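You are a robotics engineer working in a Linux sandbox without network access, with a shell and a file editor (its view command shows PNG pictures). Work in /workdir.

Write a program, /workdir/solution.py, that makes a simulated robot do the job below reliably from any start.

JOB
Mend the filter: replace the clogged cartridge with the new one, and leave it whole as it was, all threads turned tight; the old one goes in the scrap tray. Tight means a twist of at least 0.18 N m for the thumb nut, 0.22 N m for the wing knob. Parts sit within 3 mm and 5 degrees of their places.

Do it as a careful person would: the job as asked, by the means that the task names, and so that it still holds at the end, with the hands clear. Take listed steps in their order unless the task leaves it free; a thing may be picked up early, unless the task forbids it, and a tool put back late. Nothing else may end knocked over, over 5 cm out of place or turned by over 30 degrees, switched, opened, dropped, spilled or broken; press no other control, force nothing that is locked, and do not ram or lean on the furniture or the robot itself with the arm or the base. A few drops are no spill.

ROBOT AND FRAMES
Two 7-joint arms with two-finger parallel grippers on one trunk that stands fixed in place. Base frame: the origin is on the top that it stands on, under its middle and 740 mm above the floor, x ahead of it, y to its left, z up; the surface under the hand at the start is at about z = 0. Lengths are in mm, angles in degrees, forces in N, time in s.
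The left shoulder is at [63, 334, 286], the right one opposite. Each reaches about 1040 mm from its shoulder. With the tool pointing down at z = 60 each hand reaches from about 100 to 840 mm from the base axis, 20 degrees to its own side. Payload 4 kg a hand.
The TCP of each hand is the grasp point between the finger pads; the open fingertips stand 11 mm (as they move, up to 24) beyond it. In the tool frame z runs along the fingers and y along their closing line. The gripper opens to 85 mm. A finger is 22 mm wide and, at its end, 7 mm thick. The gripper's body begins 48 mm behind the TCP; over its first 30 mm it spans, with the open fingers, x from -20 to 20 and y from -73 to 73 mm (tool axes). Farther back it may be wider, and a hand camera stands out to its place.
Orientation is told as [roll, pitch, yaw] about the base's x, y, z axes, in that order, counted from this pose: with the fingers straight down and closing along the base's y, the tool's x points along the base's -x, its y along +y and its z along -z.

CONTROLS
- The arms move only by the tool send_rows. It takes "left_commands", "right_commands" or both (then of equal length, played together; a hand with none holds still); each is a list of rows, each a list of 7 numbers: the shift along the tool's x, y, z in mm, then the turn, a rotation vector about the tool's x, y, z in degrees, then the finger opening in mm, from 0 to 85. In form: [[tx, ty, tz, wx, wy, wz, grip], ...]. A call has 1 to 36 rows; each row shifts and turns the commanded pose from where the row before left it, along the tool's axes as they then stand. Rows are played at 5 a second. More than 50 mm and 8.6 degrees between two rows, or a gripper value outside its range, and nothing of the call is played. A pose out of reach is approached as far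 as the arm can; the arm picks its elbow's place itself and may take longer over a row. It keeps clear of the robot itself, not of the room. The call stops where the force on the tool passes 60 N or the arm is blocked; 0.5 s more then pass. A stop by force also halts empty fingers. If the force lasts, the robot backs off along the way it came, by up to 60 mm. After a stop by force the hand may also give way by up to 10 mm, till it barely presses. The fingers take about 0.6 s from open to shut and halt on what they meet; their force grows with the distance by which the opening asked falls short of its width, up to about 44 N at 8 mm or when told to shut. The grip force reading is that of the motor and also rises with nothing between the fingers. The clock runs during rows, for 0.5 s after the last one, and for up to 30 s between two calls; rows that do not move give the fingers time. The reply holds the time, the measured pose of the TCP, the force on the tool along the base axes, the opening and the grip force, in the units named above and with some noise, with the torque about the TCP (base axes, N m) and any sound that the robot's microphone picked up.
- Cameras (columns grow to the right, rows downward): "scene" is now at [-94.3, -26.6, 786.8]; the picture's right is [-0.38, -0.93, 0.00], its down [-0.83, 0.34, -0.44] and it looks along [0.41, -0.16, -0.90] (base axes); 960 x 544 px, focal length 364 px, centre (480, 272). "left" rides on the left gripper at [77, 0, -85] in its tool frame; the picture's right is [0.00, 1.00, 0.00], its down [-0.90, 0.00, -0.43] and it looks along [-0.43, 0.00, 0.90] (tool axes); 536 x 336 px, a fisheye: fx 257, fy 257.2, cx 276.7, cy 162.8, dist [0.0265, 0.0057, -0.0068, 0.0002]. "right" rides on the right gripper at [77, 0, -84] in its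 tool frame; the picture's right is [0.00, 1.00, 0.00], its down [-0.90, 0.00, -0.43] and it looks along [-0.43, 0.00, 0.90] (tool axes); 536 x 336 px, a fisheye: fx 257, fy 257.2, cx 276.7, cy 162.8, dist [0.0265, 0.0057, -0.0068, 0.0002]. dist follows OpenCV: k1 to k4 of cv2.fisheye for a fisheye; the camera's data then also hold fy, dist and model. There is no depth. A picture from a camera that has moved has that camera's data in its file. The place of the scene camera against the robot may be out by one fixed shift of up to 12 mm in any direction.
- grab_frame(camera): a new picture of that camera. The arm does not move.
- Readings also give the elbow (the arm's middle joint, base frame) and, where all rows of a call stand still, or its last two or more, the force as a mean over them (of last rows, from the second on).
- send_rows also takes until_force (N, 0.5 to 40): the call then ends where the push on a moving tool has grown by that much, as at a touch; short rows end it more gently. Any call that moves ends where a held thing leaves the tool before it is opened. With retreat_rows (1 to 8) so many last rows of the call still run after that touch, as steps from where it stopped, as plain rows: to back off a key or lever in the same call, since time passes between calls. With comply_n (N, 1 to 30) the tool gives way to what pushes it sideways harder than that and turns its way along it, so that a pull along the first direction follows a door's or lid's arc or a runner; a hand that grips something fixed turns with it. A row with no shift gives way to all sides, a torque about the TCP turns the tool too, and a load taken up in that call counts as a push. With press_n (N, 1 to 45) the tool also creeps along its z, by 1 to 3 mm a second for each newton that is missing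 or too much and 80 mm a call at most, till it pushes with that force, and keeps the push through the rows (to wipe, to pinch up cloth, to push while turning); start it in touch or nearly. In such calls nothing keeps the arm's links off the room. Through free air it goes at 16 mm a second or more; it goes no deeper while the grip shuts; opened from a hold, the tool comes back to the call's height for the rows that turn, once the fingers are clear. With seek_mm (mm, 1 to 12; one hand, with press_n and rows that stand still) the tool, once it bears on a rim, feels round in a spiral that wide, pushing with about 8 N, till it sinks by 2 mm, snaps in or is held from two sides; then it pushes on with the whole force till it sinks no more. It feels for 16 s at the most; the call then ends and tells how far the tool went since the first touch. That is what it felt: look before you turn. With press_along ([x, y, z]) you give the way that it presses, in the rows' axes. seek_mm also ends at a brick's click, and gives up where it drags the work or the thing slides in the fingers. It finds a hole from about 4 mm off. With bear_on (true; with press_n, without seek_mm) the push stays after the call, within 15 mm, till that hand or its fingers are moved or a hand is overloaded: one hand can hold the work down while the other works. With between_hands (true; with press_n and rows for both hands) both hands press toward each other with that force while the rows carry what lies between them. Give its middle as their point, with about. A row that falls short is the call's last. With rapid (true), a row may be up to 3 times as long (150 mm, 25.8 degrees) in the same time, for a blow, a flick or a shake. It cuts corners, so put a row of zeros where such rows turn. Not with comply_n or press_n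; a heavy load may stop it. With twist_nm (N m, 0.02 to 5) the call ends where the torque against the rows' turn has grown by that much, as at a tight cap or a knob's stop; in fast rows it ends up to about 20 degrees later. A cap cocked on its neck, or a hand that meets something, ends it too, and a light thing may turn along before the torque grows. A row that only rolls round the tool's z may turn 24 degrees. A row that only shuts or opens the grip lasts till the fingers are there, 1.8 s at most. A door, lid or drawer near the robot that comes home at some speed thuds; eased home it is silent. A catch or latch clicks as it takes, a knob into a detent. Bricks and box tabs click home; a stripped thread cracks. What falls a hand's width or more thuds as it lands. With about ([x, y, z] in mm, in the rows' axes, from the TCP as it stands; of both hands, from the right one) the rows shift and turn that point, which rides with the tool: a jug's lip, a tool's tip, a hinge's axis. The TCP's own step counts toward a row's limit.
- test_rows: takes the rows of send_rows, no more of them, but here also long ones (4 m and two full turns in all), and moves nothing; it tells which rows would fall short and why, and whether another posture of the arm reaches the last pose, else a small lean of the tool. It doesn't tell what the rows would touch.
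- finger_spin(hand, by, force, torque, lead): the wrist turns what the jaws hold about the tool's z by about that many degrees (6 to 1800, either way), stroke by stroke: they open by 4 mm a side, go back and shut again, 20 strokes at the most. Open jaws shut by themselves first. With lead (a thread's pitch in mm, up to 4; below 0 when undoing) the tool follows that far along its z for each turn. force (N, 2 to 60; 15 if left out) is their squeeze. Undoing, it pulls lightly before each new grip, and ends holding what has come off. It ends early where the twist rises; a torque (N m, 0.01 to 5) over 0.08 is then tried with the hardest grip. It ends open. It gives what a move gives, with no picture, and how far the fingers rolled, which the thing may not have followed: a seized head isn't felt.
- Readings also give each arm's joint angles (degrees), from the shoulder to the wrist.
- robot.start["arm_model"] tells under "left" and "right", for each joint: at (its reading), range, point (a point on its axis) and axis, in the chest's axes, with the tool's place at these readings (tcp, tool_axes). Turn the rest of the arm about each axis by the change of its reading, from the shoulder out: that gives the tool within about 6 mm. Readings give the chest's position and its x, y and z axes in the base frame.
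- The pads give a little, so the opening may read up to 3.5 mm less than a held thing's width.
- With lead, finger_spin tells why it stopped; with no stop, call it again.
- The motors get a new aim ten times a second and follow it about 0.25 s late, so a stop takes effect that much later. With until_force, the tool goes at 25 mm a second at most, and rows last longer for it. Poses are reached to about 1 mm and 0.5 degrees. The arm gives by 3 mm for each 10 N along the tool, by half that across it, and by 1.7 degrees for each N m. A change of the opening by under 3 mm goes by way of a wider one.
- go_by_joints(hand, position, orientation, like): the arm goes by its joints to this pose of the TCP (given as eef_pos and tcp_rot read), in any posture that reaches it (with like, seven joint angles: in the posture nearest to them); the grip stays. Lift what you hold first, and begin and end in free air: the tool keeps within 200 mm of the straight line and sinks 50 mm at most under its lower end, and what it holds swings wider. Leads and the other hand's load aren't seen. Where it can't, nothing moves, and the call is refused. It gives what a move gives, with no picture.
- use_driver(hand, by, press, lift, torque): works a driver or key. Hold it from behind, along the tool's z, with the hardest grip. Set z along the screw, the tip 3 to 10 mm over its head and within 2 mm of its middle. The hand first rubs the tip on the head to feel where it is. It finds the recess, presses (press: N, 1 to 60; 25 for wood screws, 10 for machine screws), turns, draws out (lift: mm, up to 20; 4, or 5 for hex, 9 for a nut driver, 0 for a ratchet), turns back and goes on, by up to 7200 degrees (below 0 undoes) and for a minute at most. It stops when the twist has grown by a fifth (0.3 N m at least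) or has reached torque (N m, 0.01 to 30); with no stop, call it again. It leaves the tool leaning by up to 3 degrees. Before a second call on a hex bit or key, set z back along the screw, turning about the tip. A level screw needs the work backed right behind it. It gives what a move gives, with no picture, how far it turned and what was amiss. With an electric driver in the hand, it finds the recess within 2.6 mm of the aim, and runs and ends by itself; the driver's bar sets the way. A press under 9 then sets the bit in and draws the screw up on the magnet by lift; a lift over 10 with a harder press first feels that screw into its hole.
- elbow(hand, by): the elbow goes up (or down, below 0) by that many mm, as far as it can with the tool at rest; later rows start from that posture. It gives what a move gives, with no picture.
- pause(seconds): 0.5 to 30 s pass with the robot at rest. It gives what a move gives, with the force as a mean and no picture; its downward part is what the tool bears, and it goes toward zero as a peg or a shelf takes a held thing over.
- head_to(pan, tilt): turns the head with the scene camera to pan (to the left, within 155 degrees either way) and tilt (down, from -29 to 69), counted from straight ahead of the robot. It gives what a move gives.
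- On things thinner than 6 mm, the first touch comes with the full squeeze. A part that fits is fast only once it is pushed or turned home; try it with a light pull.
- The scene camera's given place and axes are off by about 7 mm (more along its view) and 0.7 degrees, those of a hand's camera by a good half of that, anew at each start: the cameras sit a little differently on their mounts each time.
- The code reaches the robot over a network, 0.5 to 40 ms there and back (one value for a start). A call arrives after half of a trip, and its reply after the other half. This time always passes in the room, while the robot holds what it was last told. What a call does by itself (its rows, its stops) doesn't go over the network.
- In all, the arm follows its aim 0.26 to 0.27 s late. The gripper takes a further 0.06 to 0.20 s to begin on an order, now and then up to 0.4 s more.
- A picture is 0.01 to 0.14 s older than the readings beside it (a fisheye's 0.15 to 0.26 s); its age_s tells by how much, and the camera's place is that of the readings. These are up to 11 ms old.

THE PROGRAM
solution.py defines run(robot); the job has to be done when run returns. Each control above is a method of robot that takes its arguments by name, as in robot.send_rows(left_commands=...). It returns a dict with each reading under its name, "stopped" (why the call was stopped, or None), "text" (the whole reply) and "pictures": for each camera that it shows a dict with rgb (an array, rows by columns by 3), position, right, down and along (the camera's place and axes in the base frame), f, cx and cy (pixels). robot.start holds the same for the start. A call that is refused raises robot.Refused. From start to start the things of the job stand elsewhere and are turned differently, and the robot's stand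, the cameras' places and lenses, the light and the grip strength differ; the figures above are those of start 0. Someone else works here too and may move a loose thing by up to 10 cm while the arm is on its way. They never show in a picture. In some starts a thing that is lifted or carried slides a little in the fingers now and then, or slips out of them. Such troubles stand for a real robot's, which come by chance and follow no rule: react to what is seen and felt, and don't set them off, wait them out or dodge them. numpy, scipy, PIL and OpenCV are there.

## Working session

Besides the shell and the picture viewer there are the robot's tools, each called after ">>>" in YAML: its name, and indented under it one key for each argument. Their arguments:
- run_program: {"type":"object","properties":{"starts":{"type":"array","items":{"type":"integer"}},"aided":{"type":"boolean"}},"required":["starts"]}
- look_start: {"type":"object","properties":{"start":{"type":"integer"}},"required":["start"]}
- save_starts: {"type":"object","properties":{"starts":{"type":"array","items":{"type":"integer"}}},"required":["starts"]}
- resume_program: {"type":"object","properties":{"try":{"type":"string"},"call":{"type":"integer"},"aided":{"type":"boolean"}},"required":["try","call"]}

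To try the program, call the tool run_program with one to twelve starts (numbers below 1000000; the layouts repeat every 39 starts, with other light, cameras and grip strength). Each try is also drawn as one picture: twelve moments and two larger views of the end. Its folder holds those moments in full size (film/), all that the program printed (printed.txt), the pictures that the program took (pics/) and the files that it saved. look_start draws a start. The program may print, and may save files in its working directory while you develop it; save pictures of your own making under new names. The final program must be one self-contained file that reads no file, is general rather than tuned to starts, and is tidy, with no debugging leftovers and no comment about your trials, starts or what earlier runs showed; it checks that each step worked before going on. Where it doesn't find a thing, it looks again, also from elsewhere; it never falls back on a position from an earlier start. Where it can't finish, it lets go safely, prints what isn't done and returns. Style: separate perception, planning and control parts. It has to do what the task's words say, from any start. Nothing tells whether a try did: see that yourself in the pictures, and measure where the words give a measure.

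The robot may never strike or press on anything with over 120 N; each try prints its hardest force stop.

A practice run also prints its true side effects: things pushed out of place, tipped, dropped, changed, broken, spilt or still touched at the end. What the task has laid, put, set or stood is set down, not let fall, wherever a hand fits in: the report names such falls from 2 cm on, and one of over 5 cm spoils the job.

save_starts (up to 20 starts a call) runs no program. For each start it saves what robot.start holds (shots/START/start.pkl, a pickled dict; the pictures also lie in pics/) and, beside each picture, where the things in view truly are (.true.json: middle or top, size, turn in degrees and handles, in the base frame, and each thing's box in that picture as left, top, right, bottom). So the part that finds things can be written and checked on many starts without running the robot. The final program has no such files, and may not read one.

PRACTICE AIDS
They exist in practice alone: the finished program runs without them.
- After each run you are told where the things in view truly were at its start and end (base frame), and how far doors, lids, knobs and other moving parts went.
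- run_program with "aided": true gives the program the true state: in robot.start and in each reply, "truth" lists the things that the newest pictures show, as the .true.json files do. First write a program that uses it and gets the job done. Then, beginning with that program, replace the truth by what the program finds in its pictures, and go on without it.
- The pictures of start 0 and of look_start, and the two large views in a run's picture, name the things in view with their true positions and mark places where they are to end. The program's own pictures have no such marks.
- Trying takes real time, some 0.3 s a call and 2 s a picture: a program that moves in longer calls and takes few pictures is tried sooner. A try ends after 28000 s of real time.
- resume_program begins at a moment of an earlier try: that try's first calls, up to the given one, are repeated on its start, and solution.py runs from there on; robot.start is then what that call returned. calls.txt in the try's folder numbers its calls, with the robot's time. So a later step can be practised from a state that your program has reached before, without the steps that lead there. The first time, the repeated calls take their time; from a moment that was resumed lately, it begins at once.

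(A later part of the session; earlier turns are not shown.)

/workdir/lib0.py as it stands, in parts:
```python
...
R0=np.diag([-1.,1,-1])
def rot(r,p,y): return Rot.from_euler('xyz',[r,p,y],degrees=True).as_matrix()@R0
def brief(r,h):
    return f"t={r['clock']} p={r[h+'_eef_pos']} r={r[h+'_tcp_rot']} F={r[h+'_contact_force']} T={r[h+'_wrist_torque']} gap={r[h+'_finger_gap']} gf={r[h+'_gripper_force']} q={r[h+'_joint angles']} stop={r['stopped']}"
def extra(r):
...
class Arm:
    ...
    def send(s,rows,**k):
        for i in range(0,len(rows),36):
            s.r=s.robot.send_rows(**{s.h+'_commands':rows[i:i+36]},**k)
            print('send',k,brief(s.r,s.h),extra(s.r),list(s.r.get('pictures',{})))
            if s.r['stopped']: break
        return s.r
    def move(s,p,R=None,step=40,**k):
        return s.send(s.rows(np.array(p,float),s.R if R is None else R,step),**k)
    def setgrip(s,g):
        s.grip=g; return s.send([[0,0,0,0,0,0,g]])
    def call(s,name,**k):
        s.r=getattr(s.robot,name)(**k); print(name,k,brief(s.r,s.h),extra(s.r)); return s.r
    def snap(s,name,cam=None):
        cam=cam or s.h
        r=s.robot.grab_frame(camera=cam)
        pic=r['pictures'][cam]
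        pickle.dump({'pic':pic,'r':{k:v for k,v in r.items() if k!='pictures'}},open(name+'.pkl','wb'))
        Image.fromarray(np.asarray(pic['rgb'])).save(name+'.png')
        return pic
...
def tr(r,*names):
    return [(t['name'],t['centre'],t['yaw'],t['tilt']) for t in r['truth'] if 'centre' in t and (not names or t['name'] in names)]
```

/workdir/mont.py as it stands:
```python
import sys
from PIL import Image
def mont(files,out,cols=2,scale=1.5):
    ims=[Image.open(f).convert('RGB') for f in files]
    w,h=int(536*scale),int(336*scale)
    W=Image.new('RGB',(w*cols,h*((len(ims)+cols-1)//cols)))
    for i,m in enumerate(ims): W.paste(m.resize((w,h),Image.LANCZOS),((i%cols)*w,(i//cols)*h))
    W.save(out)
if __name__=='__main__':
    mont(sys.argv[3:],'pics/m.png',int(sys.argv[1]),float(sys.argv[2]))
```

>>> run_program:
  starts: [0]
  aided: true

```text
start 0: the program ran to its end; ended at 35 s after 31 calls; force stops 0; side effects: none; picture: runs/005_start0/film.png
truly, at the start (base frame, mm): new cartridge middle [389.0, -147.0, 20.0], turned -105.0 degrees; filter bowl middle [215.0, 0.0, 72.0], turned -90.0 degrees; thumb nut middle [215.0, 0.0, 84.0], turned -90.0 degrees; wing knob middle [215.0, 0.0, 128.0], turned -90.0 degrees; clogged cartridge middle [215.0, 0.0, 55.0], turned -90.0 degrees; scrap tray top [270.0, -320.0, 4.0], turned -90.0 degrees; leaflet middle [579.0, -115.0, 133.0], turned -89.0 degrees; scrap tray middle [270.0, -320.0, 20.0], turned -90.0 degrees
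truly, at the end (base frame, mm): new cartridge middle [389.0, -147.0, 20.0], turned -105.0 degrees; filter bowl middle [215.0, 0.0, 72.0], turned -90.0 degrees; thumb nut middle [215.0, 0.0, 84.0], turned -90.0 degrees; wing knob middle [215.0, 0.0, 129.0], turned 150.0 degrees; clogged cartridge middle [215.0, 0.0, 55.0], turned -90.0 degrees; scrap tray top [270.0, -320.0, 4.0], turned -90.0 degrees; scrap tray middle [270.0, -320.0, 20.0], turned -90.0 degrees; leaflet middle [579.0, -115.0, 133.0], turned -89.0 degrees
 gf=0.0 q=[19.2, 39.6, -68.7, 114.4, 44.3, 58.1, 160.4] stop=None [] []
send {} t=18.8 p=[215.2, -0.1, 143.5] r=[0.0, 0.0, -89.6] F=[0.2, 0.5, 0.6] T=[0.03, -0.01, 0.03] gap=50.5 gf=0.1 q=[19.3, 39.4, -68.7, 114.2, 44.0, 58.2, 160.0] stop=None [] []
send {} t=20.5 p=[215.0, -0.1, 143.5] r=[0.0, 0.0, -89.6] F=[-1.2, -0.9, 0.5] T=[0.15, -0.13, -0.05] gap=20.1 gf=44.1 q=[19.4, 39.3, -68.7, 114.3, 44.0, 58.1, 160.0] stop=None [] []
[('wing knob', [215.0, 0.0, 128.0], -90.0, 0)]
send {} t=22.2 p=[215.0, -0.1, 143.6] r=[0.1, 0.0, -59.5] F=[6.3, 1.4, 2.9] T=[-0.03, 0.07, 0.01] gap=20.1 gf=43.7 q=[22.6, 34.6, -61.1, 114.4, 38.1, 53.9, 135.9] stop=None [] []
[('wing knob', [215.0, 0.0, 128.0], -60.0, 0)]
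send {} t=23.9 p=[215.0, -0.1, 143.7] r=[0.0, -0.1, -29.7] F=[3.0, 1.7, 3.7] T=[-0.04, 0.05, -0.03] gap=20.1 gf=43.6 q=[26.7, 30.7, -53.2, 114.5, 32.1, 50.6, 112.2] stop=None [] []
[('wing knob', [215.0, 0.0, 128.0], -30.0, 0)]
send {} t=25.4 p=[215.0, -0.1, 143.7] r=[-0.1, -0.1, 0.3] F=[-0.4, 1.2, 2.5] T=[-0.01, 0.02, -0.01] gap=20.1 gf=44.4 q=[31.6, 27.6, -45.2, 114.7, 26.3, 48.1, 88.2] stop=None [] []
[('wing knob', [215.0, 0.0, 128.0], 0.0, 0)]
send {} t=27.0 p=[214.9, -0.1, 143.8] r=[-0.2, -0.1, 30.4] F=[2.7, 0.8, 1.4] T=[0.09, 0.02, -0.03] gap=20.1 gf=43.8 q=[37.1, 25.2, -37.0, 114.9, 21.0, 46.4, 63.4] stop=None [] []
[('wing knob', [215.0, 0.0, 128.0], 30.0, 0)]
send {} t=28.5 p=[215.0, -0.0, 143.9] r=[-0.1, 0.2, 60.4] F=[1.9, -1.1, 3.3] T=[0.0, 0.09, -0.04] gap=20.1 gf=44.0 q=[42.3, 23.4, -29.3, 115.1, 15.8, 45.1, 38.8] stop=None [] []
[('wing knob', [215.0, 0.0, 128.0], 60.0, 0)]
send {} t=30.0 p=[215.0, -0.1, 144.0] r=[0.0, 0.2, 90.3] F=[3.3, 2.9, 5.2] T=[0.0, 0.05, -0.07] gap=20.1 gf=43.1 q=[48.0, 22.1, -21.5, 115.3, 11.3, 44.4, 13.5] stop=None [] []
[('wing knob', [215.0, 0.0, 129.0], 90.0, 0)]
send {} t=31.6 p=[215.0, -0.0, 144.3] r=[0.2, 0.1, 120.5] F=[4.2, 4.1, 3.0] T=[-0.04, 0.07, 0.01] gap=20.1 gf=44.2 q=[53.6, 21.2, -14.0, 115.4, 7.0, 44.0, -12.3] stop=None [] []
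[('wing knob', [215.0, 0.0, 129.0], 120.0, 0)]
send {} t=33.1 p=[215.1, 0.1, 144.4] r=[0.3, 0.1, 150.5] F=[3.1, 2.0, 3.1] T=[0.0, 0.01, -0.04] gap=20.1 gf=43.7 q=[59.3, 20.5, -6.7, 115.8, 3.1, 43.6, -38.3] stop=None [] []
[('wing knob', [215.0, 0.0, 129.0], 150.0, 0)]
send {} t=34.9 p=[214.9, -0.0, 144.3] r=[0.3, 0.1, 150.6] F=[-0.5, -0.1, 0.4] T=[0.01, 0.02, 0.04] gap=70.6 gf=0.0 q=[59.3, 20.5, -6.7, 115.8, 3.1, 43.5, -38.4] stop=None [] []
[('wing knob', [215.0, 0.0, 129.0], 150.0, 0)]
```

```bash
cd /workdir; d=$(ls -d runs/* | tail -1); sed 's/q=\[[^]]*\]//' $d/printed.txt | cut -c1-260 | head -34
```

```text
send {} t=2.2 p=[214.2, -0.6, 330.6] r=[0.0, -0.1, 0.0] F=[-0.4, -1.2, 0.9] T=[0.03, 0.01, 0.01] gap=85.1 gf=0.1  stop=None [] []
send {} t=5.3 p=[215.7, 0.4, 198.9] r=[0.0, 0.0, -90.0] F=[0.3, -0.1, 0.3] T=[-0.04, -0.05, -0.01] gap=85.1 gf=0.0  stop=None [] []
send {} t=6.0 p=[212.6, 0.4, 170.0] r=[-0.1, 0.1, -90.1] F=[-0.2, -0.2, -0.3] T=[-0.02, -0.02, -0.04] gap=85.1 gf=0.1  stop=None [] []
send {} t=6.8 p=[215.7, -0.3, 170.4] r=[0.0, 0.0, -90.1] F=[0.1, -0.3, -0.4] T=[0.01, 0.0, -0.02] gap=85.1 gf=0.1  stop=None [] []
send {} t=7.5 p=[215.0, -0.3, 169.6] r=[0.0, 0.0, -89.6] F=[0.9, 0.1, -0.8] T=[-0.02, 0.01, 0.0] gap=85.1 gf=0.2  stop=None [] []
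send {} t=8.3 p=[215.4, -0.3, 170.6] r=[-0.1, -0.1, -90.1] F=[0.4, 0.4, -0.2] T=[0.03, -0.02, -0.01] gap=85.1 gf=0.1  stop=None [] []
send {} t=9.8 p=[215.2, -0.3, 170.6] r=[0.0, -0.1, -90.1] F=[1.0, -0.2, 0.6] T=[-0.02, 0.01, 0.02] gap=85.1 gf=0.0  stop=None [] []
pause {'seconds': 1} t=11.3 p=[215.2, -0.3, 170.6] r=[0.0, -0.1, -90.1] F=[0.8, 0.2, 0.3] T=[0.01, 0.02, 0.01] gap=85.1 gf=0.1  stop=None []
send {} t=12.1 p=[216.0, 1.3, 170.5] r=[0.0, 0.0, -90.1] F=[0.7, 0.0, 0.1] T=[-0.03, 0.05, -0.02] gap=85.1 gf=0.0  stop=None [] []
send {} t=12.8 p=[215.6, 1.1, 170.4] r=[0.0, 0.0, -90.1] F=[-0.2, 0.7, 0.5] T=[-0.04, 0.02, -0.02] gap=85.1 gf=0.2  stop=None [] []
send {} t=13.6 p=[216.8, 1.7, 170.5] r=[0.0, 0.0, -90.1] F=[0.0, 0.3, -0.8] T=[-0.01, -0.03, 0.01] gap=85.1 gf=0.1  stop=None [] []
send {} t=14.3 p=[216.7, 1.6, 170.4] r=[0.0, 0.0, -90.1] F=[-0.2, 0.3, 0.9] T=[0.01, 0.0, 0.0] gap=85.1 gf=0.1  stop=None [] []
send {} t=15.0 p=[216.7, 1.6, 170.4] r=[0.0, 0.0, -90.1] F=[-0.1, -0.1, 0.2] T=[0.0, -0.05, 0.01] gap=85.1 gf=0.1  stop=None [] []
send {} t=15.8 p=[216.6, 0.3, 171.7] r=[0.0, 0.0, -90.2] F=[0.9, -0.1, 0.8] T=[0.03, -0.01, 0.01] gap=85.1 gf=0.2  stop=None [] []
send {} t=16.9 p=[216.6, 0.3, 171.7] r=[0.0, 0.0, -90.2] F=[0.3, 0.1, -0.4] T=[-0.02, 0.01, -0.01] gap=50.5 gf=0.0  stop=None [] []
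send {} t=18.1 p=[215.7, 0.8, 142.0] r=[-0.1, 0.1, -90.2] F=[0.4, 0.7, -0.4] T=[0.0, 0.04, 0.01] gap=50.5 gf=0.0  stop=None [] []
send {} t=18.8 p=[215.2, -0.1, 143.5] r=[0.0, 0.0, -89.6] F=[0.2, 0.5, 0.6] T=[0.03, -0.01, 0.03] gap=50.5 gf=0.1  stop=None [] []
send {} t=20.5 p=[215.0, -0.1, 143.5] r=[0.0, 0.0, -89.6] F=[-1.2, -0.9, 0.5] T=[0.15, -0.13, -0.05] gap=20.1 gf=44.1  stop=None [] []
[('wing knob', [215.0, 0.0, 128.0], -90.0, 0)]
send {} t=22.2 p=[215.0, -0.1, 143.6] r=[0.1, 0.0, -59.5] F=[6.3, 1.4, 2.9] T=[-0.03, 0.07, 0.01] gap=20.1 gf=43.7  stop=None [] []
[('wing knob', [215.0, 0.0, 128.0], -60.0, 0)]
send {} t=23.9 p=[215.0, -0.1, 143.7] r=[0.0, -0.1, -29.7] F=[3.0, 1.7, 3.7] T=[-0.04, 0.05, -0.03] gap=20.1 gf=43.6  stop=None [] []
[('wing knob', [215.0, 0.0, 128.0], -30.0, 0)]
send {} t=25.4 p=[215.0, -0.1, 143.7] r=[-0.1, -0.1, 0.3] F=[-0.4, 1.2, 2.5] T=[-0.01, 0.02, -0.01] gap=20.1 gf=44.4  stop=None [] []
[('wing knob', [215.0, 0.0, 128.0], 0.0, 0)]
send {} t=27.0 p=[214.9, -0.1, 143.8] r=[-0.2, -0.1, 30.4] F=[2.7, 0.8, 1.4] T=[0.09, 0.02, -0.03] gap=20.1 gf=43.8  stop=None [] []
[('wing knob', [215.0, 0.0, 128.0], 30.0, 0)]
send {} t=28.5 p=[215.0, -0.0, 143.9] r=[-0.1, 0.2, 60.4] F=[1.9, -1.1, 3.3] T=[0.0, 0.09, -0.04] gap=20.1 gf=44.0  stop=None [] []
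[('wing knob', [215.0, 0.0, 128.0], 60.0, 0)]
send {} t=30.0 p=[215.0, -0.1, 144.0] r=[0.0, 0.2, 90.3] F=[3.3, 2.9, 5.2] T=[0.0, 0.05, -0.07] gap=20.1 gf=43.1  stop=None [] []
[('wing knob', [215.0, 0.0, 129.0], 90.0, 0)]
send {} t=31.6 p=[215.0, -0.0, 144.3] r=[0.2, 0.1, 120.5] F=[4.2, 4.1, 3.0] T=[-0.04, 0.07, 0.01] gap=20.1 gf=44.2  stop=None [] []
[('wing knob', [215.0, 0.0, 129.0], 120.0, 0)]
send {} t=33.1 p=[215.1, 0.1, 144.4] r=[0.3, 0.1, 150.5] F=[3.1, 2.0, 3.1] T=[0.0, 0.01, -0.04] gap=20.1 gf=43.7  stop=None [] []
```

```bash
cd /workdir; sed -i "s/ q={r\[h+'_joint angles'\]}/ q7={r[h+'_joint angles'][6]}/" lib0.py; cat > exp.py <<'E'
def run(robot):
    A=Arm(robot,'left')
    A.grip=50
    for i in range(4):
        A.call('finger_spin',hand='left',by=-720,force=20,lead=-1.25)
        r=robot.grab_frame(camera='left');print(tr(r,'wing knob'))
        A.snap(f'a{i}')
        if A.r['left_gripper_force']>5: break
E
cat lib0.py exp.py > solution.py
```

```text
(no output)
```

>>> resume_program:
  try: "runs/005_start0"
  call: 18
  aided: true

```text
start 0: the program ran to its end; ended at 277 s after 12 calls; force stops 0; side effects: none; picture: runs/006_start0/film.png
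truly, at the start (base frame, mm): new cartridge middle [389.0, -147.0, 20.0], turned -105.0 degrees; filter bowl middle [215.0, 0.0, 72.0], turned -90.0 degrees; thumb nut middle [215.0, 0.0, 84.0], turned -90.0 degrees; wing knob middle [215.0, 0.0, 128.0], turned -90.0 degrees; clogged cartridge middle [215.0, 0.0, 55.0], turned -90.0 degrees; scrap tray top [270.0, -320.0, 4.0], turned -90.0 degrees; leaflet middle [579.0, -115.0, 133.0], turned -89.0 degrees; scrap tray middle [270.0, -320.0, 20.0], turned -90.0 degrees
truly, at the end (base frame, mm): new cartridge middle [389.0, -147.0, 20.0], turned -105.0 degrees; filter bowl middle [215.0, 0.0, 72.0], turned -90.0 degrees; thumb nut middle [215.0, 0.0, 84.0], turned -90.0 degrees; wing knob middle [215.0, 0.0, 129.0], turned -66.0 degrees; clogged cartridge middle [215.0, 0.0, 55.0], turned -90.0 degrees; scrap tray top [270.0, -320.0, 4.0], turned -90.0 degrees; scrap tray middle [270.0, -320.0, 20.0], turned -90.0 degrees; leaflet middle [579.0, -115.0, 133.0], turned -89.0 degrees
finger_spin {'hand': 'left', 'by': -720, 'force': 20, 'lead': -1.25} t=77.9 p=[214.7, 0.7, 145.3] r=[-0.4, 0.9, 90.9] F=[-0.1, -0.9, -0.4] T=[0.0, -0.01, -0.01] gap=29.6 gf=0.0 q7=10.3 stop=None ['fingers rolled: -720.0', 'strokes: 5']
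[('wing knob', [215.0, 0.0, 129.0], 116.0, 0)]
finger_spin {'hand': 'left', 'by': -720, 'force': 20, 'lead': -1.25} t=138.2 p=[214.8, 0.6, 147.3] r=[0.5, -0.5, -89.1] F=[-0.3, 0.0, 0.1] T=[0.02, 0.01, -0.02] gap=28.5 gf=0.0 q7=-137.4 stop=None ['fingers rolled: -720.0', 'strokes: 5']
[('wing knob', [215.0, 0.0, 129.0], -65.0, 0)]
finger_spin {'hand': 'left', 'by': -720, 'force': 20, 'lead': -1.25} t=207.8 p=[214.7, 0.1, 149.4] r=[0.6, 0.6, -89.7] F=[0.5, 0.6, -0.1] T=[-0.01, 0.03, -0.02] gap=28.5 gf=0.0 q7=-137.6 stop=None ['fingers rolled: -720.0', 'strokes: 5']
[('wing knob', [215.0, 0.0, 129.0], -66.0, 0)]
finger_spin {'hand': 'left', 'by': -720, 'force': 20, 'lead': -1.25} t=276.5 p=[215.0, -0.4, 152.2] r=[0.1, 0.7, -90.0] F=[0.5, -0.5, -0.3] T=[0.03, 0.01, 0.01] gap=28.5 gf=0.1 q7=-137.8 stop=None ['fingers rolled: -720.0', 'strokes: 5']
[('wing knob', [215.0, 0.0, 129.0], -66.0, 0)]
```

```bash
cd /workdir; cat > exp.py <<'E'
def run(robot):
    A=Arm(robot,'left')
    z=143
    for i in range(16):
        A.grip=62
        A.move([215,0,z],rot(0,0,-90),step=10)
        A.setgrip(0)
        A.send([[0,0,0,0,0,-18,0]]*10)
        r=robot.grab_frame(camera='left');print(i,tr(r,'wing knob'))
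        p=A.p
        A.send([[0,0,-1,0,0,0,0]]*3+[[0,0,0,0,0,0,0]]*3)
        if abs(A.r['left_contact_force'][2])<2.5 and A.p[2]-p[2]>2:
            print('free');break
        A.send([[0,0,1,0,0,0,0]]*3)
        A.setgrip(62)
        A.send([[0,0,0,0,0,18,62]]*10)
        z+=0.6
    A.move(A.p+[0,0,30],step=5)
    A.snap('a0');print(tr(A.r,'wing knob'))
    r=robot.grab_frame(camera='left');print(i,tr(r,'wing knob'))
E
cat lib0.py exp.py > solution.py
```

```text
(no output)
```

>>> resume_program:
  try: "runs/005_start0"
  call: 18
  aided: true

```text
start 0: the program ran to its end; ended at 206 s after 120 calls; force stops 0; side effects: filter knob is still touched; picture: runs/007_start0/film.png
truly, at the start (base frame, mm): new cartridge middle [389.0, -147.0, 20.0], turned -105.0 degrees; filter bowl middle [215.0, 0.0, 72.0], turned -90.0 degrees; thumb nut middle [215.0, 0.0, 84.0], turned -90.0 degrees; wing knob middle [215.0, 0.0, 128.0], turned -90.0 degrees; clogged cartridge middle [215.0, 0.0, 55.0], turned -90.0 degrees; scrap tray top [270.0, -320.0, 4.0], turned -90.0 degrees; leaflet middle [579.0, -115.0, 133.0], turned -89.0 degrees; scrap tray middle [270.0, -320.0, 20.0], turned -90.0 degrees
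truly, at the end (base frame, mm): new cartridge middle [389.0, -147.0, 20.0], turned -105.0 degrees; filter bowl middle [215.0, 0.0, 72.0], turned -90.0 degrees; thumb nut middle [215.0, 0.0, 84.0], turned -90.0 degrees; wing knob middle [215.0, 1.0, 167.0], turned 92.0 degrees; clogged cartridge middle [215.0, 0.0, 55.0], turned -90.0 degrees; scrap tray top [270.0, -320.0, 4.0], turned -90.0 degrees; scrap tray middle [270.0, -320.0, 20.0], turned -90.0 degrees; leaflet middle [579.0, -115.0, 133.0], turned -89.0 degrees
[('wing knob', [215.0, 0.0, 134.0], 92.0, 0)]
send {} t=178.8 p=[215.0, 0.5, 151.7] r=[0.0, 0.0, 90.5] F=[-0.4, 3.2, 0.7] T=[0.08, 0.02, 0.0] gap=20.1 gf=43.8 q7=51.5 stop=None [] []
send {} t=180.0 p=[214.7, 0.8, 150.6] r=[0.1, 0.0, 90.5] F=[-1.0, 4.0, 2.9] T=[0.06, -0.03, 0.02] gap=20.1 gf=43.6 q7=51.6 stop=None [] []
send {} t=181.8 p=[214.4, 0.5, 150.6] r=[0.0, 0.1, 90.4] F=[0.0, -0.2, 0.0] T=[0.03, 0.01, -0.02] gap=61.7 gf=0.0 q7=51.4 stop=None [] []
send {} t=185.2 p=[214.4, -0.2, 150.2] r=[0.0, 0.0, -90.0] F=[-0.1, 0.4, -0.3] T=[0.02, 0.02, 0.01] gap=61.7 gf=0.0 q7=146.5 stop=None [] []
send {} t=186.8 p=[215.0, 0.2, 150.5] r=[0.0, 0.0, -90.0] F=[-0.1, 0.6, 0.4] T=[-0.01, 0.0, -0.02] gap=61.7 gf=0.1 q7=146.7 stop=None [] []
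send {} t=187.9 p=[215.1, 0.2, 150.3] r=[0.0, 0.0, -90.0] F=[0.7, 0.1, -0.6] T=[0.0, -0.03, -0.01] gap=20.0 gf=43.7 q7=146.6 stop=None [] []
send {} t=190.6 p=[215.1, -0.2, 150.8] r=[0.0, 0.1, 90.3] F=[-0.8, -1.5, -0.6] T=[-0.06, 0.04, -0.02] gap=20.0 gf=44.4 q7=51.8 stop=None [] []
13 [('wing knob', [215.0, 0.0, 134.0], -88.0, 0)]
send {} t=192.4 p=[215.2, 0.1, 152.8] r=[0.0, 0.1, 90.1] F=[-0.8, -1.9, 0.2] T=[-0.06, 0.01, 0.01] gap=20.0 gf=43.6 q7=51.6 stop=None [] []
send {} t=193.5 p=[215.3, -0.8, 150.6] r=[0.0, -0.1, 90.1] F=[-2.5, 0.6, 2.2] T=[-0.03, 0.03, 0.04] gap=20.0 gf=44.7 q7=51.9 stop=None [] []
send {} t=194.7 p=[216.9, -0.7, 149.2] r=[0.0, -0.2, 90.2] F=[0.5, 0.1, -0.4] T=[-0.01, -0.01, -0.04] gap=62.6 gf=0.0 q7=52.0 stop=None [] []
send {} t=197.6 p=[216.6, -0.6, 150.3] r=[-0.1, 0.0, -90.0] F=[-0.2, 0.5, -0.4] T=[-0.04, 0.01, 0.01] gap=62.6 gf=0.0 q7=147.0 stop=None [] []
send {} t=198.3 p=[214.9, 0.4, 151.7] r=[0.0, 0.1, -90.0] F=[0.3, 0.1, 0.4] T=[0.03, -0.02, -0.02] gap=62.6 gf=0.1 q7=146.7 stop=None [] []
send {} t=199.6 p=[215.0, 0.4, 151.7] r=[0.0, 0.1, -89.9] F=[-0.8, -0.2, -0.4] T=[0.01, -0.01, -0.03] gap=19.8 gf=43.7 q7=146.7 stop=None [] []
send {} t=202.4 p=[214.5, -0.3, 152.0] r=[-0.4, 0.0, 90.6] F=[2.6, -0.2, 0.6] T=[-0.01, -0.1, -0.02] gap=19.8 gf=44.2 q7=50.3 stop=None [] []
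14 [('wing knob', [215.0, 0.0, 134.0], 93.0, 0)]
send {} t=204.1 p=[214.6, -0.5, 154.1] r=[-0.2, -0.2, 90.0] F=[0.0, -0.3, 0.0] T=[-0.01, 0.01, -0.01] gap=19.8 gf=44.1 q7=50.4 stop=None [] []
free
send {} t=205.9 p=[215.3, 0.6, 184.7] r=[-0.1, -0.2, 90.0] F=[-0.4, 0.6, -0.3] T=[0.02, -0.03, 0.0] gap=19.8 gf=43.5 q7=46.8 stop=None [] []
[('wing knob', [215.0, 1.0, 167.0], 92.0, 0)]
14 [('wing knob', [215.0, 1.0, 167.0], 92.0, 0)]
```

```bash
cd /workdir; d=runs/007_start0; grep -A1 "wing knob" $d/printed.txt | grep -v '^--' | cut -c1-130; python3 mont.py 1 1.3 $d/a0.png
```

```text
0 [('wing knob', [215.0, 0.0, 129.0], 90.0, 0)]
send {} t=27.2 p=[214.9, 0.3, 143.9] r=[0.1, 0.1, 90.1] F=[4.2, 1.0, -4.4] T=[0.02, 0.18, 0.04] gap=20.0 gf=44.1 q7=53.8 stop=None
1 [('wing knob', [215.0, 0.0, 129.0], -90.0, 0)]
send {} t=39.1 p=[215.0, -0.8, 144.1] r=[0.0, 0.1, 90.0] F=[2.2, -4.3, -4.3] T=[-0.11, 0.14, -0.03] gap=19.9 gf=43.8 q7=53.5 stop=
2 [('wing knob', [215.0, 0.0, 130.0], 90.0, 0)]
send {} t=52.3 p=[215.1, 0.6, 144.6] r=[0.0, 0.1, 90.2] F=[-0.9, 2.0, -5.9] T=[-0.11, 0.07, 0.03] gap=20.1 gf=44.4 q7=53.6 stop=No
3 [('wing knob', [215.0, 0.0, 130.0], -90.0, 0)]
send {} t=64.8 p=[215.0, -0.3, 144.2] r=[0.0, 0.0, 90.3] F=[4.0, -1.5, -8.0] T=[-0.12, 0.13, -0.04] gap=20.0 gf=43.8 q7=53.1 stop=
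4 [('wing knob', [215.0, 0.0, 131.0], 90.0, 0)]
send {} t=77.8 p=[215.2, -0.0, 147.2] r=[0.3, 0.0, 90.0] F=[-3.8, -0.5, -6.7] T=[-0.12, 0.04, -0.02] gap=20.1 gf=43.3 q7=53.3 stop
5 [('wing knob', [215.0, 0.0, 131.0], -90.0, 0)]
send {} t=89.5 p=[215.2, -0.6, 145.8] r=[0.0, 0.1, 89.9] F=[2.8, -2.5, -10.9] T=[-0.07, -0.05, 0.04] gap=20.1 gf=43.7 q7=53.5 stop
6 [('wing knob', [215.0, 0.0, 132.0], 90.0, 0)]
send {} t=101.7 p=[215.0, -0.6, 148.0] r=[0.3, 0.3, 90.3] F=[-2.1, -2.6, -6.0] T=[-0.15, 0.18, -0.05] gap=20.0 gf=44.2 q7=53.1 sto
7 [('wing knob', [215.0, 0.0, 132.0], -90.0, 0)]
send {} t=115.4 p=[214.9, 0.5, 147.2] r=[0.2, 0.0, 90.4] F=[-0.6, 3.9, -6.8] T=[-0.02, 0.0, 0.01] gap=20.1 gf=43.7 q7=52.7 stop=No
8 [('wing knob', [215.0, 0.0, 133.0], 90.0, 0)]
send {} t=128.0 p=[214.8, -1.3, 148.3] r=[0.0, 0.2, 90.3] F=[3.1, -3.7, -6.3] T=[-0.17, 0.11, 0.02] gap=20.1 gf=44.2 q7=52.3 stop=
9 [('wing knob', [215.0, 0.0, 133.0], -89.0, 0)]
send {} t=140.4 p=[215.1, 0.5, 148.2] r=[0.0, 0.1, 90.6] F=[3.0, -0.4, -4.3] T=[0.03, 0.13, -0.04] gap=19.9 gf=44.0 q7=51.8 stop=N
10 [('wing knob', [215.0, 0.0, 134.0], 91.0, 0)]
send {} t=153.4 p=[215.0, -0.1, 149.6] r=[0.0, 0.1, 90.2] F=[0.3, -3.2, -4.8] T=[-0.05, 0.02, 0.01] gap=19.9 gf=44.0 q7=51.4 stop=
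11 [('wing knob', [215.0, 0.0, 134.0], -89.0, 0)]
send {} t=165.9 p=[214.8, 0.2, 148.8] r=[-0.1, -0.2, 90.6] F=[4.9, 1.2, -5.8] T=[0.03, 0.02, 0.0] gap=20.1 gf=44.1 q7=51.3 stop=No
12 [('wing knob', [215.0, 0.0, 134.0], 92.0, 0)]
send {} t=178.8 p=[215.0, 0.5, 151.7] r=[0.0, 0.0, 90.5] F=[-0.4, 3.2, 0.7] T=[0.08, 0.02, 0.0] gap=20.1 gf=43.8 q7=51.5 stop=None
13 [('wing knob', [215.0, 0.0, 134.0], -88.0, 0)]
send {} t=192.4 p=[215.2, 0.1, 152.8] r=[0.0, 0.1, 90.1] F=[-0.8, -1.9, 0.2] T=[-0.06, 0.01, 0.01] gap=20.0 gf=43.6 q7=51.6 stop=N
14 [('wing knob', [215.0, 0.0, 134.0], 93.0, 0)]
send {} t=204.1 p=[214.6, -0.5, 154.1] r=[-0.2, -0.2, 90.0] F=[0.0, -0.3, 0.0] T=[-0.01, 0.01, -0.01] gap=19.8 gf=44.1 q7=50.4 sto
[('wing knob', [215.0, 1.0, 167.0], 92.0, 0)]
14 [('wing knob', [215.0, 1.0, 167.0], 92.0, 0)]
```

View /workdir/pics/m.png

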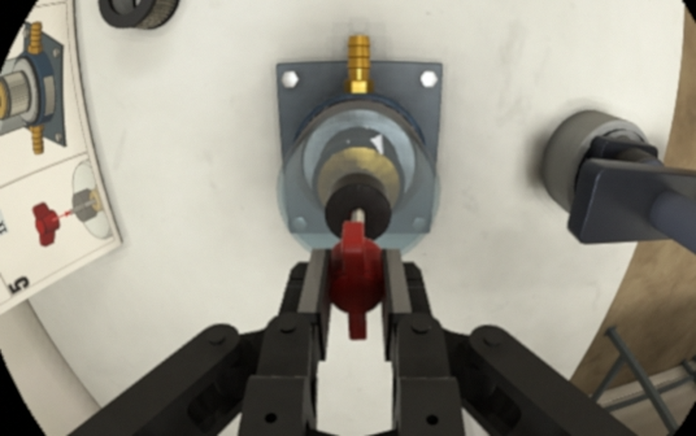

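```bash
cd /workdir; tail -2 runs/007_start0/calls.txt; cat > exp.py <<'E'
def go(A,p,R=None,**k):
    A.move(p,R,**k)
    if np.linalg.norm(A.p-p)>0.7: A.move(p,R)
def allt(robot,*n):
    r=robot.grab_frame(camera='left');print(tr(r,*n))
def run(robot):
    A=Arm(robot,'left'); A.grip=0
    R=rot(0,0,0)
    A.move([215,0,220],R)
    A.move([330,120,220],R)
    go(A,[330,120,40],R)
    A.move([330,120,20],R,until_force=3,step=3)
    allt(robot,'wing knob')
    A.setgrip(50)
    A.move([330,120,70],R); A.snap('a0');print(tr(A.r,'wing knob'))
    A.move([330,120,200],R)
    A.grip=70
    go(A,[215,0,170],R); A.snap('a1')
    go(A,[215,0,126],R,step=10)
    A.setgrip(0)
    A.send([[0,0,-2,0,0,0,0]]*5+[[0,0,0,0,0,0,0]]*3)
    allt(robot,'filter bowl')
    A.send([[0,0,-6,0,0,0,0]]*20+[[0,0,0,0,0,0,0]]*3)
    allt(robot,'filter bowl'); A.snap('a2')
    A.move([200,160,256],R)
    go(A,[200,160,110],R)
    A.move([200,160,90],R,until_force=3,step=3)
    allt(robot,'filter bowl')
    A.setgrip(70)
    A.move([200,160,140],R); A.snap('a3')
    A.move([200,160,200],R); 
    go(A,[215,0,170],R); A.snap('a4')
    A.move([215,60,190],rot(0,0,-90))
    A.move([215,60,160],rot(-30,0,0)@R0.T@rot(0,0,-90)); A.snap('a5')
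    A.move([215,60,190],rot(0,0,-90))
    go(A,[215,0,170],rot(0,0,-90))
E
cat lib0.py exp.py > solution.py
```

```text
137 205.9 s grab_frame
138 206.1 s grab_frame
```

>>> resume_program:
  try: "runs/007_start0"
  call: 138
  aided: true

```text
start 0: the program ran to its end; ended at 252 s after 39 calls; force stops 0; side effects: none; picture: runs/008_start0/film.png
truly, at the start (base frame, mm): new cartridge middle [389.0, -147.0, 20.0], turned -105.0 degrees; filter bowl middle [215.0, 0.0, 72.0], turned -90.0 degrees; thumb nut middle [215.0, 0.0, 84.0], turned -90.0 degrees; wing knob middle [215.0, 0.0, 128.0], turned -90.0 degrees; clogged cartridge middle [215.0, 0.0, 55.0], turned -90.0 degrees; scrap tray top [270.0, -320.0, 4.0], turned -90.0 degrees; leaflet middle [579.0, -115.0, 133.0], turned -89.0 degrees; scrap tray middle [270.0, -320.0, 20.0], turned -90.0 degrees
truly, at the end (base frame, mm): new cartridge middle [389.0, -147.0, 20.0], turned -105.0 degrees; filter bowl middle [199.0, 159.0, 44.0], turned -90.0 degrees; thumb nut middle [215.0, 0.0, 84.0], turned -90.0 degrees; wing knob middle [329.0, 120.0, 12.0], turned -1.0 degrees; clogged cartridge middle [215.0, 0.0, 55.0], turned -90.0 degrees; scrap tray top [270.0, -320.0, 4.0], turned -90.0 degrees; scrap tray middle [270.0, -320.0, 20.0], turned -90.0 degrees; leaflet middle [579.0, -115.0, 133.0], turned -89.0 degrees
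2, -1.1] T=[-0.01, 0.02, -0.01] gap=33.9 gf=44.1 q7=116.8 stop=None [] []
[('filter bowl', [215.0, 0.0, 203.0], -90.0, 0)]
send {} t=234.0 p=[200.5, 158.6, 252.6] r=[-0.4, 0.0, 0.2] F=[0.3, -0.6, -0.7] T=[0.02, -0.02, 0.02] gap=33.9 gf=43.0 q7=126.6 stop=None [] []
send {} t=235.4 p=[200.3, 164.9, 113.4] r=[0.1, 0.1, 0.1] F=[0.6, -0.1, -1.1] T=[-0.03, 0.01, -0.03] gap=33.9 gf=44.1 q7=136.1 stop=None [] []
send {} t=236.1 p=[199.0, 159.6, 110.0] r=[0.1, 0.1, -0.4] F=[-0.5, -1.1, -0.4] T=[0.02, 0.04, 0.0] gap=33.9 gf=44.0 q7=135.8 stop=None [] []
send {'until_force': 3} t=237.7 p=[198.8, 159.5, 99.5] r=[0.1, 0.0, -0.2] F=[-0.9, 0.2, -0.6] T=[-0.05, -0.02, 0.01] gap=33.9 gf=43.7 q7=136.5 stop=stopped in row 5 (left hand): the force on the tool changed by as much as was asked; the commanded pose now lies on the row's line, as far along as the tool got ["stopped in row 5 (left hand): the force on the tool changed by as much as was asked; the commanded pose now lies on the row's line, as far along as the tool got"] []
[('filter bowl', [199.0, 160.0, 44.0], -90.0, 0)]
send {} t=238.9 p=[199.6, 159.0, 99.3] r=[0.2, 0.0, -0.2] F=[0.6, -0.5, -0.1] T=[-0.03, -0.03, 0.03] gap=70.2 gf=0.0 q7=136.7 stop=None [] []
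send {} t=239.8 p=[200.6, 160.0, 141.8] r=[-0.1, -0.1, 0.3] F=[-0.6, -0.4, -0.2] T=[0.01, -0.01, 0.02] gap=70.2 gf=0.1 q7=131.8 stop=None [] []
send {} t=241.0 p=[200.5, 159.9, 199.4] r=[-0.1, -0.1, -0.2] F=[0.5, -0.1, -1.2] T=[0.01, 0.06, 0.06] gap=70.2 gf=0.0 q7=128.8 stop=None [] []
send {} t=242.7 p=[214.6, 1.2, 169.5] r=[0.1, 0.0, -0.2] F=[-0.5, -0.5, 0.2] T=[-0.01, -0.03, -0.01] gap=70.2 gf=0.0 q7=118.7 stop=None [] []
send {} t=243.4 p=[215.4, -0.1, 169.5] r=[0.0, 0.0, 0.3] F=[-0.4, -0.2, -0.7] T=[0.01, 0.02, 0.02] gap=70.2 gf=0.0 q7=118.2 stop=None [] []
send {} t=246.9 p=[214.1, 59.3, 189.3] r=[0.0, -0.3, -90.1] F=[1.2, -0.1, 0.8] T=[0.0, -0.01, 0.01] gap=70.2 gf=0.1 q7=175.5 stop=None [] []
send {} t=248.3 p=[215.3, 58.9, 159.3] r=[0.0, -29.8, -90.1] F=[-0.3, -0.3, 0.1] T=[0.02, 0.01, 0.01] gap=70.2 gf=0.1 q7=162.9 stop=None [] []
send {} t=249.9 p=[214.2, 60.1, 190.1] r=[-0.2, -0.1, -89.8] F=[0.4, 0.4, -0.5] T=[-0.04, 0.03, 0.0] gap=70.2 gf=0.0 q7=167.5 stop=None [] []
send {} t=250.9 p=[215.0, -2.7, 169.4] r=[-0.1, 0.6, -89.8] F=[-0.2, -0.2, -0.4] T=[0.01, 0.0, 0.02] gap=70.2 gf=0.1 q7=160.1 stop=None [] []
send {} t=251.6 p=[215.2, 0.5, 170.4] r=[0.3, -0.2, -90.3] F=[-0.4, 0.4, -0.1] T=[0.03, -0.02, -0.02] gap=70.2 gf=0.1 q7=160.3 stop=None [] []
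```

```bash
cd /workdir; sed -i "s/ stop={r\['stopped'\]}/ {'STOP' if r['stopped'] else ''}/" lib0.py; d=runs/008_start0; head -18 $d/printed.txt | cut -c1-150; tail -1 $d/calls.txt; python3 mont.py 3 1.0 $d/a?.png
```

```text
send {} t=209.6 p=[215.0, 0.0, 219.1] r=[-0.1, 0.3, 0.3] F=[-0.1, -0.9, -0.6] T=[-0.02, 0.01, 0.02] gap=20.0 gf=43.8 q7=125.5 stop=None [] []
send {} t=211.2 p=[332.3, 119.4, 217.3] r=[0.1, -0.4, 0.3] F=[0.1, -0.2, 1.1] T=[0.01, 0.01, 0.01] gap=20.0 gf=44.3 q7=152.5 stop=None [] []
send {} t=212.7 p=[327.9, 119.3, 44.4] r=[0.3, 0.1, -0.3] F=[-0.3, 0.1, 0.4] T=[0.01, -0.07, 0.0] gap=20.0 gf=43.6 q7=158.8 stop=None [] []
send {} t=213.4 p=[329.6, 120.1, 39.3] r=[-0.4, 0.1, 0.1] F=[0.1, 0.8, -0.2] T=[0.02, 0.02, 0.0] gap=20.0 gf=44.1 q7=159.9 stop=None [] []
send {'until_force': 3} t=215.0 p=[329.3, 120.0, 30.1] r=[-0.4, 0.0, 0.1] F=[0.8, 0.3, -0.2] T=[0.01, 0.03, -0.01] gap=20.0 gf=44.2 q7=156.0 stop=stop
[('wing knob', [330.0, 120.0, 12.0], -1.0, 0)]
send {} t=216.2 p=[329.2, 120.0, 30.0] r=[-0.4, 0.1, 0.1] F=[0.2, 0.8, 0.2] T=[-0.03, 0.01, 0.02] gap=49.7 gf=0.1 q7=156.0 stop=None [] []
send {} t=217.1 p=[330.1, 120.3, 68.2] r=[0.5, 0.0, -0.3] F=[-0.3, 0.6, -0.4] T=[0.02, 0.01, 0.0] gap=49.7 gf=0.0 q7=152.7 stop=None [] []
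[('wing knob', [329.0, 120.0, 12.0], -1.0, 0)]
send {} t=218.7 p=[330.5, 121.6, 201.6] r=[0.0, -0.1, 0.2] F=[0.5, -0.1, -0.1] T=[0.02, -0.03, -0.01] gap=49.7 gf=0.1 q7=145.9 stop=None [] []
send {} t=220.4 p=[213.7, -1.0, 171.0] r=[-0.2, 0.1, -0.2] F=[0.1, 0.1, 0.4] T=[0.0, -0.03, -0.03] gap=71.0 gf=0.0 q7=118.0 stop=None [] []
send {} t=221.1 p=[215.5, 0.3, 169.8] r=[0.1, 0.0, 0.2] F=[-1.1, -0.6, -0.4] T=[0.07, -0.04, 0.03] gap=71.0 gf=0.1 q7=117.8 stop=None [] []
send {} t=222.9 p=[215.2, -0.4, 123.4] r=[0.1, 0.0, 0.2] F=[-0.4, 0.2, -0.2] T=[0.01, 0.0, 0.0] gap=71.0 gf=0.1 q7=119.2 stop=None [] []
send {} t=223.6 p=[215.1, -0.0, 127.6] r=[0.0, 0.0, -0.3] F=[0.2, 0.1, -0.6] T=[0.0, 0.0, 0.02] gap=71.0 gf=0.1 q7=119.5 stop=None [] []
send {} t=224.9 p=[215.1, -0.0, 127.5] r=[0.0, 0.0, -0.3] F=[1.0, 0.1, 0.5] T=[0.0, -0.02, -0.01] gap=33.9 gf=43.8 q7=119.5 stop=None [] []
send {} t=227.1 p=[214.9, -0.1, 137.7] r=[0.0, 0.0, -0.3] F=[1.4, 0.0, -1.6] T=[0.02, -0.02, -0.03] gap=33.9 gf=43.7 q7=119.2 stop=None [] []
[('filter bowl', [215.0, 0.0, 82.0], -90.0, 0)]
send {} t=232.3 p=[214.6, -0.4, 258.6] r=[0.0, 0.0, -0.3] F=[0.0, -0.2, -1.1] T=[-0.01, 0.02, -0.01] gap=33.9 gf=44.1 q7=116.8 stop=None [] []
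177 251.6 s send_rows
```

View /workdir/pics/m.png

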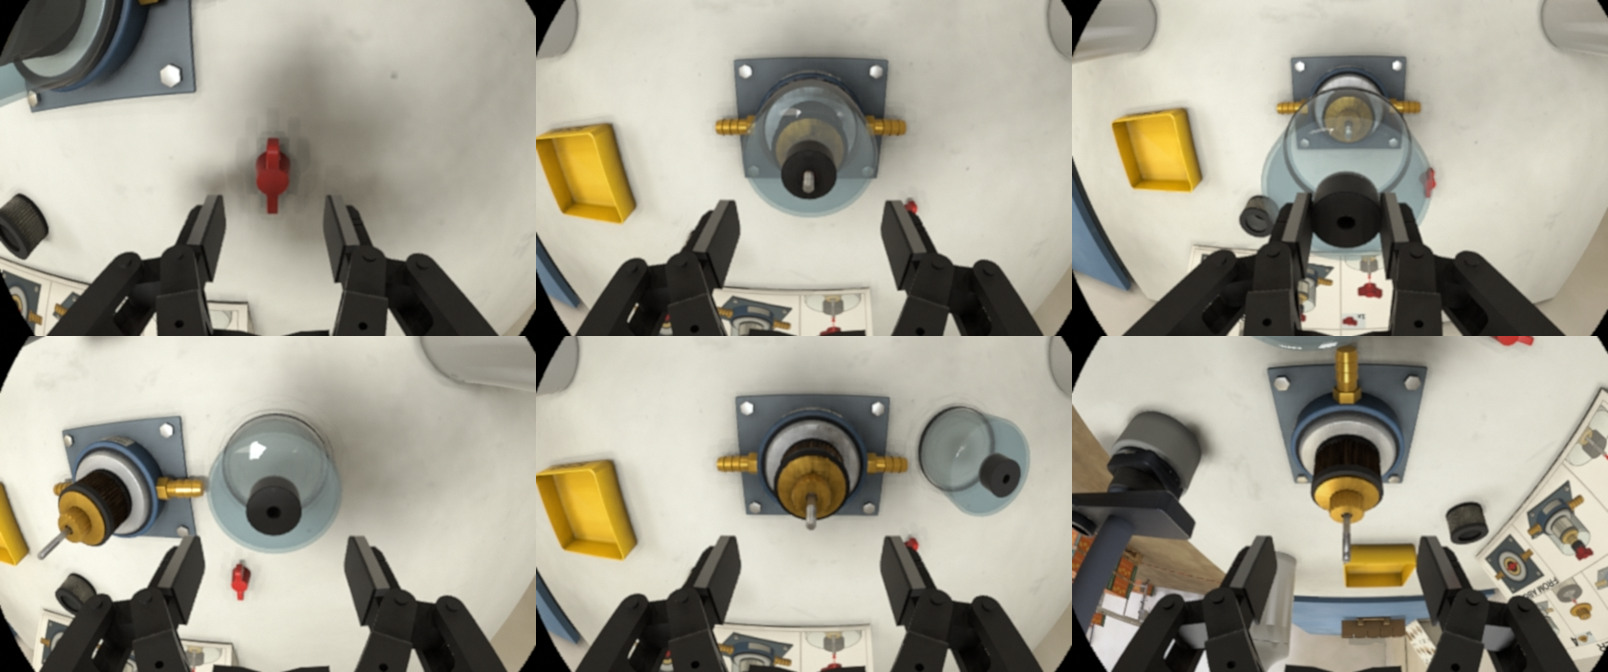

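```bash
cd /workdir; cat > cam.py <<'E'
import numpy as np, cv2, pickle
class Cam:
    def __init__(s,pic):
        s.p=np.array(pic['position'],float); s.R=np.array([pic['right'],pic['down'],pic['along']],float)
        s.fx=pic['f']; s.fy=pic.get('fy',pic['f']); s.c=np.array([pic['cx'],pic['cy']]); s.k=pic.get('dist') if pic.get('model')=='fisheye' else None
        s.rgb=np.asarray(pic['rgb'])
    def proj(s,P):
        X=(np.asarray(P,float)-s.p)@s.R.T
        if s.k is None: return X[...,:2]/X[...,2:]*[s.fx,s.fy]+s.c
        r=np.hypot(X[...,0],X[...,1])+1e-9; t=np.arctan2(r,X[...,2]); t2=t*t
        td=t*(1+t2*(s.k[0]+t2*(s.k[1]+t2*(s.k[2]+t2*s.k[3]))))
        return X[...,:2]*(td/r)[...,None]*[s.fx,s.fy]+s.c
def load(f): return Cam(pickle.load(open(f,'rb'))['pic'])
def circ(c,r,z,n=90):
    a=np.linspace(0,2*np.pi,n); return np.c_[c[0]+r*np.cos(a),c[1]+r*np.sin(a),np.full(n,z)]
def zoom(cam,P,half=60,k=5,curves=(),gamma=1.0):
    u=np.round(cam.proj(P)).astype(int)
    im=cv2.copyMakeBorder(cam.rgb,half,half,half,half,cv2.BORDER_CONSTANT)[u[1]:u[1]+2*half,u[0]:u[0]+2*half]
    im=(255*(im/255.)**gamma).astype(np.uint8)
    im=cv2.resize(im,None,fx=k,fy=k,interpolation=cv2.INTER_CUBIC)
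    for C in curves:
        q=(cam.proj(C)-u+half+.5)*k-.5
        for x in q[::2]: cv2.circle(im,(int(round(x[0])),int(round(x[1]))),1,(0,255,0),-1)
    return im
def save(ims,f='pics/m.png',cols=None):
    cols=cols or len(ims)
    while len(ims)%cols: ims=ims+[np.zeros_like(ims[0])]
    cv2.imwrite(f,np.vstack([np.hstack(ims[i:i+cols]) for i in range(0,len(ims),cols)])[...,::-1])
E
python3 -c "
from cam import *
c=(215,0)
cs=[circ(c,24.5,78),circ(c,11,94),circ(c,3,130,30),circ(c,28,75),circ(c,45.5,35)]
a=load('runs/008_start0/a4.pkl');b=load('runs/008_start0/a5.pkl');d=load('runs/008_start0/a1.pkl')
save([zoom(a,[215,0,80],64,4,cs,.7),zoom(b,[215,0,90],64,4,cs,.7),zoom(d,[215,0,100],64,4,[circ(c,17,116),circ(c,3,130,30),circ(c,44,100)],.7)])
"
```

```text
(no output)
```

View /workdir/pics/m.png

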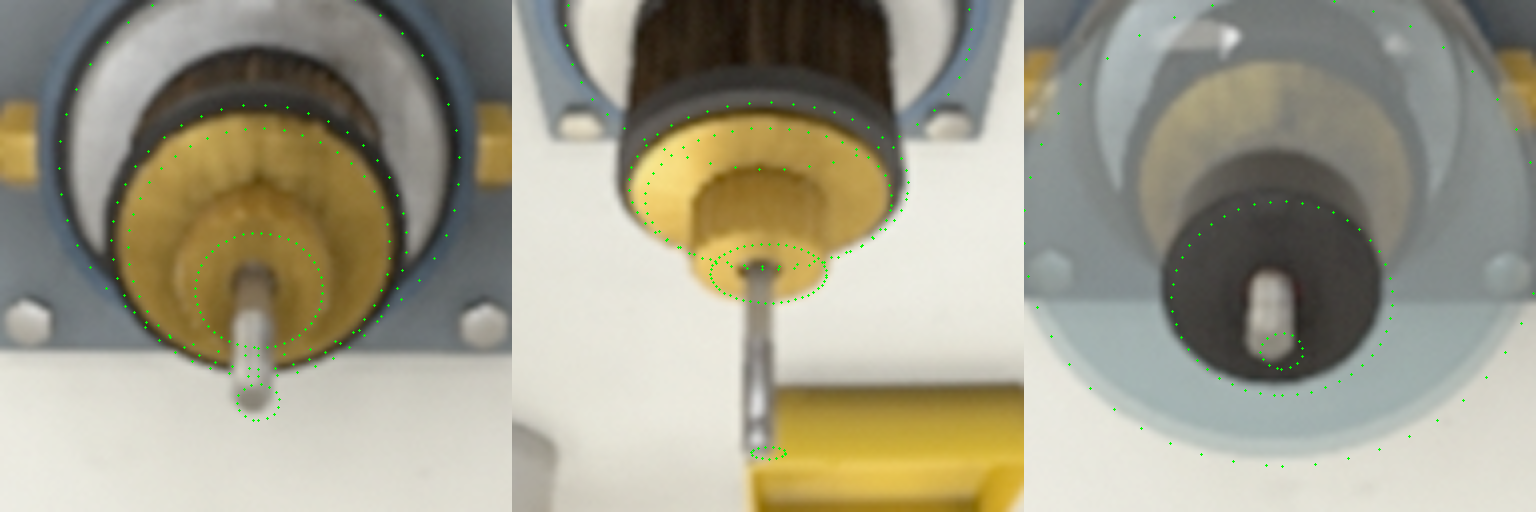

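```bash
cd /workdir; cat >> lib0.py <<'E'
def go(A,p,R=None,**k):
    A.move(p,R,**k)
    if np.linalg.norm(A.p-p)>0.7: A.move(p,R)
def allt(robot,*n):
    r=robot.grab_frame(camera='left');print(tr(r,*n))
E
cat > exp.py <<'E'
def run(robot):
    A=Arm(robot,'left'); A.grip=50
    go(A,[215,0,104],rot(0,0,-90),step=10)
    A.setgrip(0)
    A.send([[0,0,0,0,0,-2,0]]*10,twist_nm=0.6)
    for i in range(8):
        A.call('finger_spin',hand='left',by=-720,force=30,lead=-1.0)
        allt(robot,'thumb nut')
        if A.r['left_gripper_force']>5: break
    A.snap('a0')
E
cat lib0.py exp.py > solution.py
```

```text
(no output)
```

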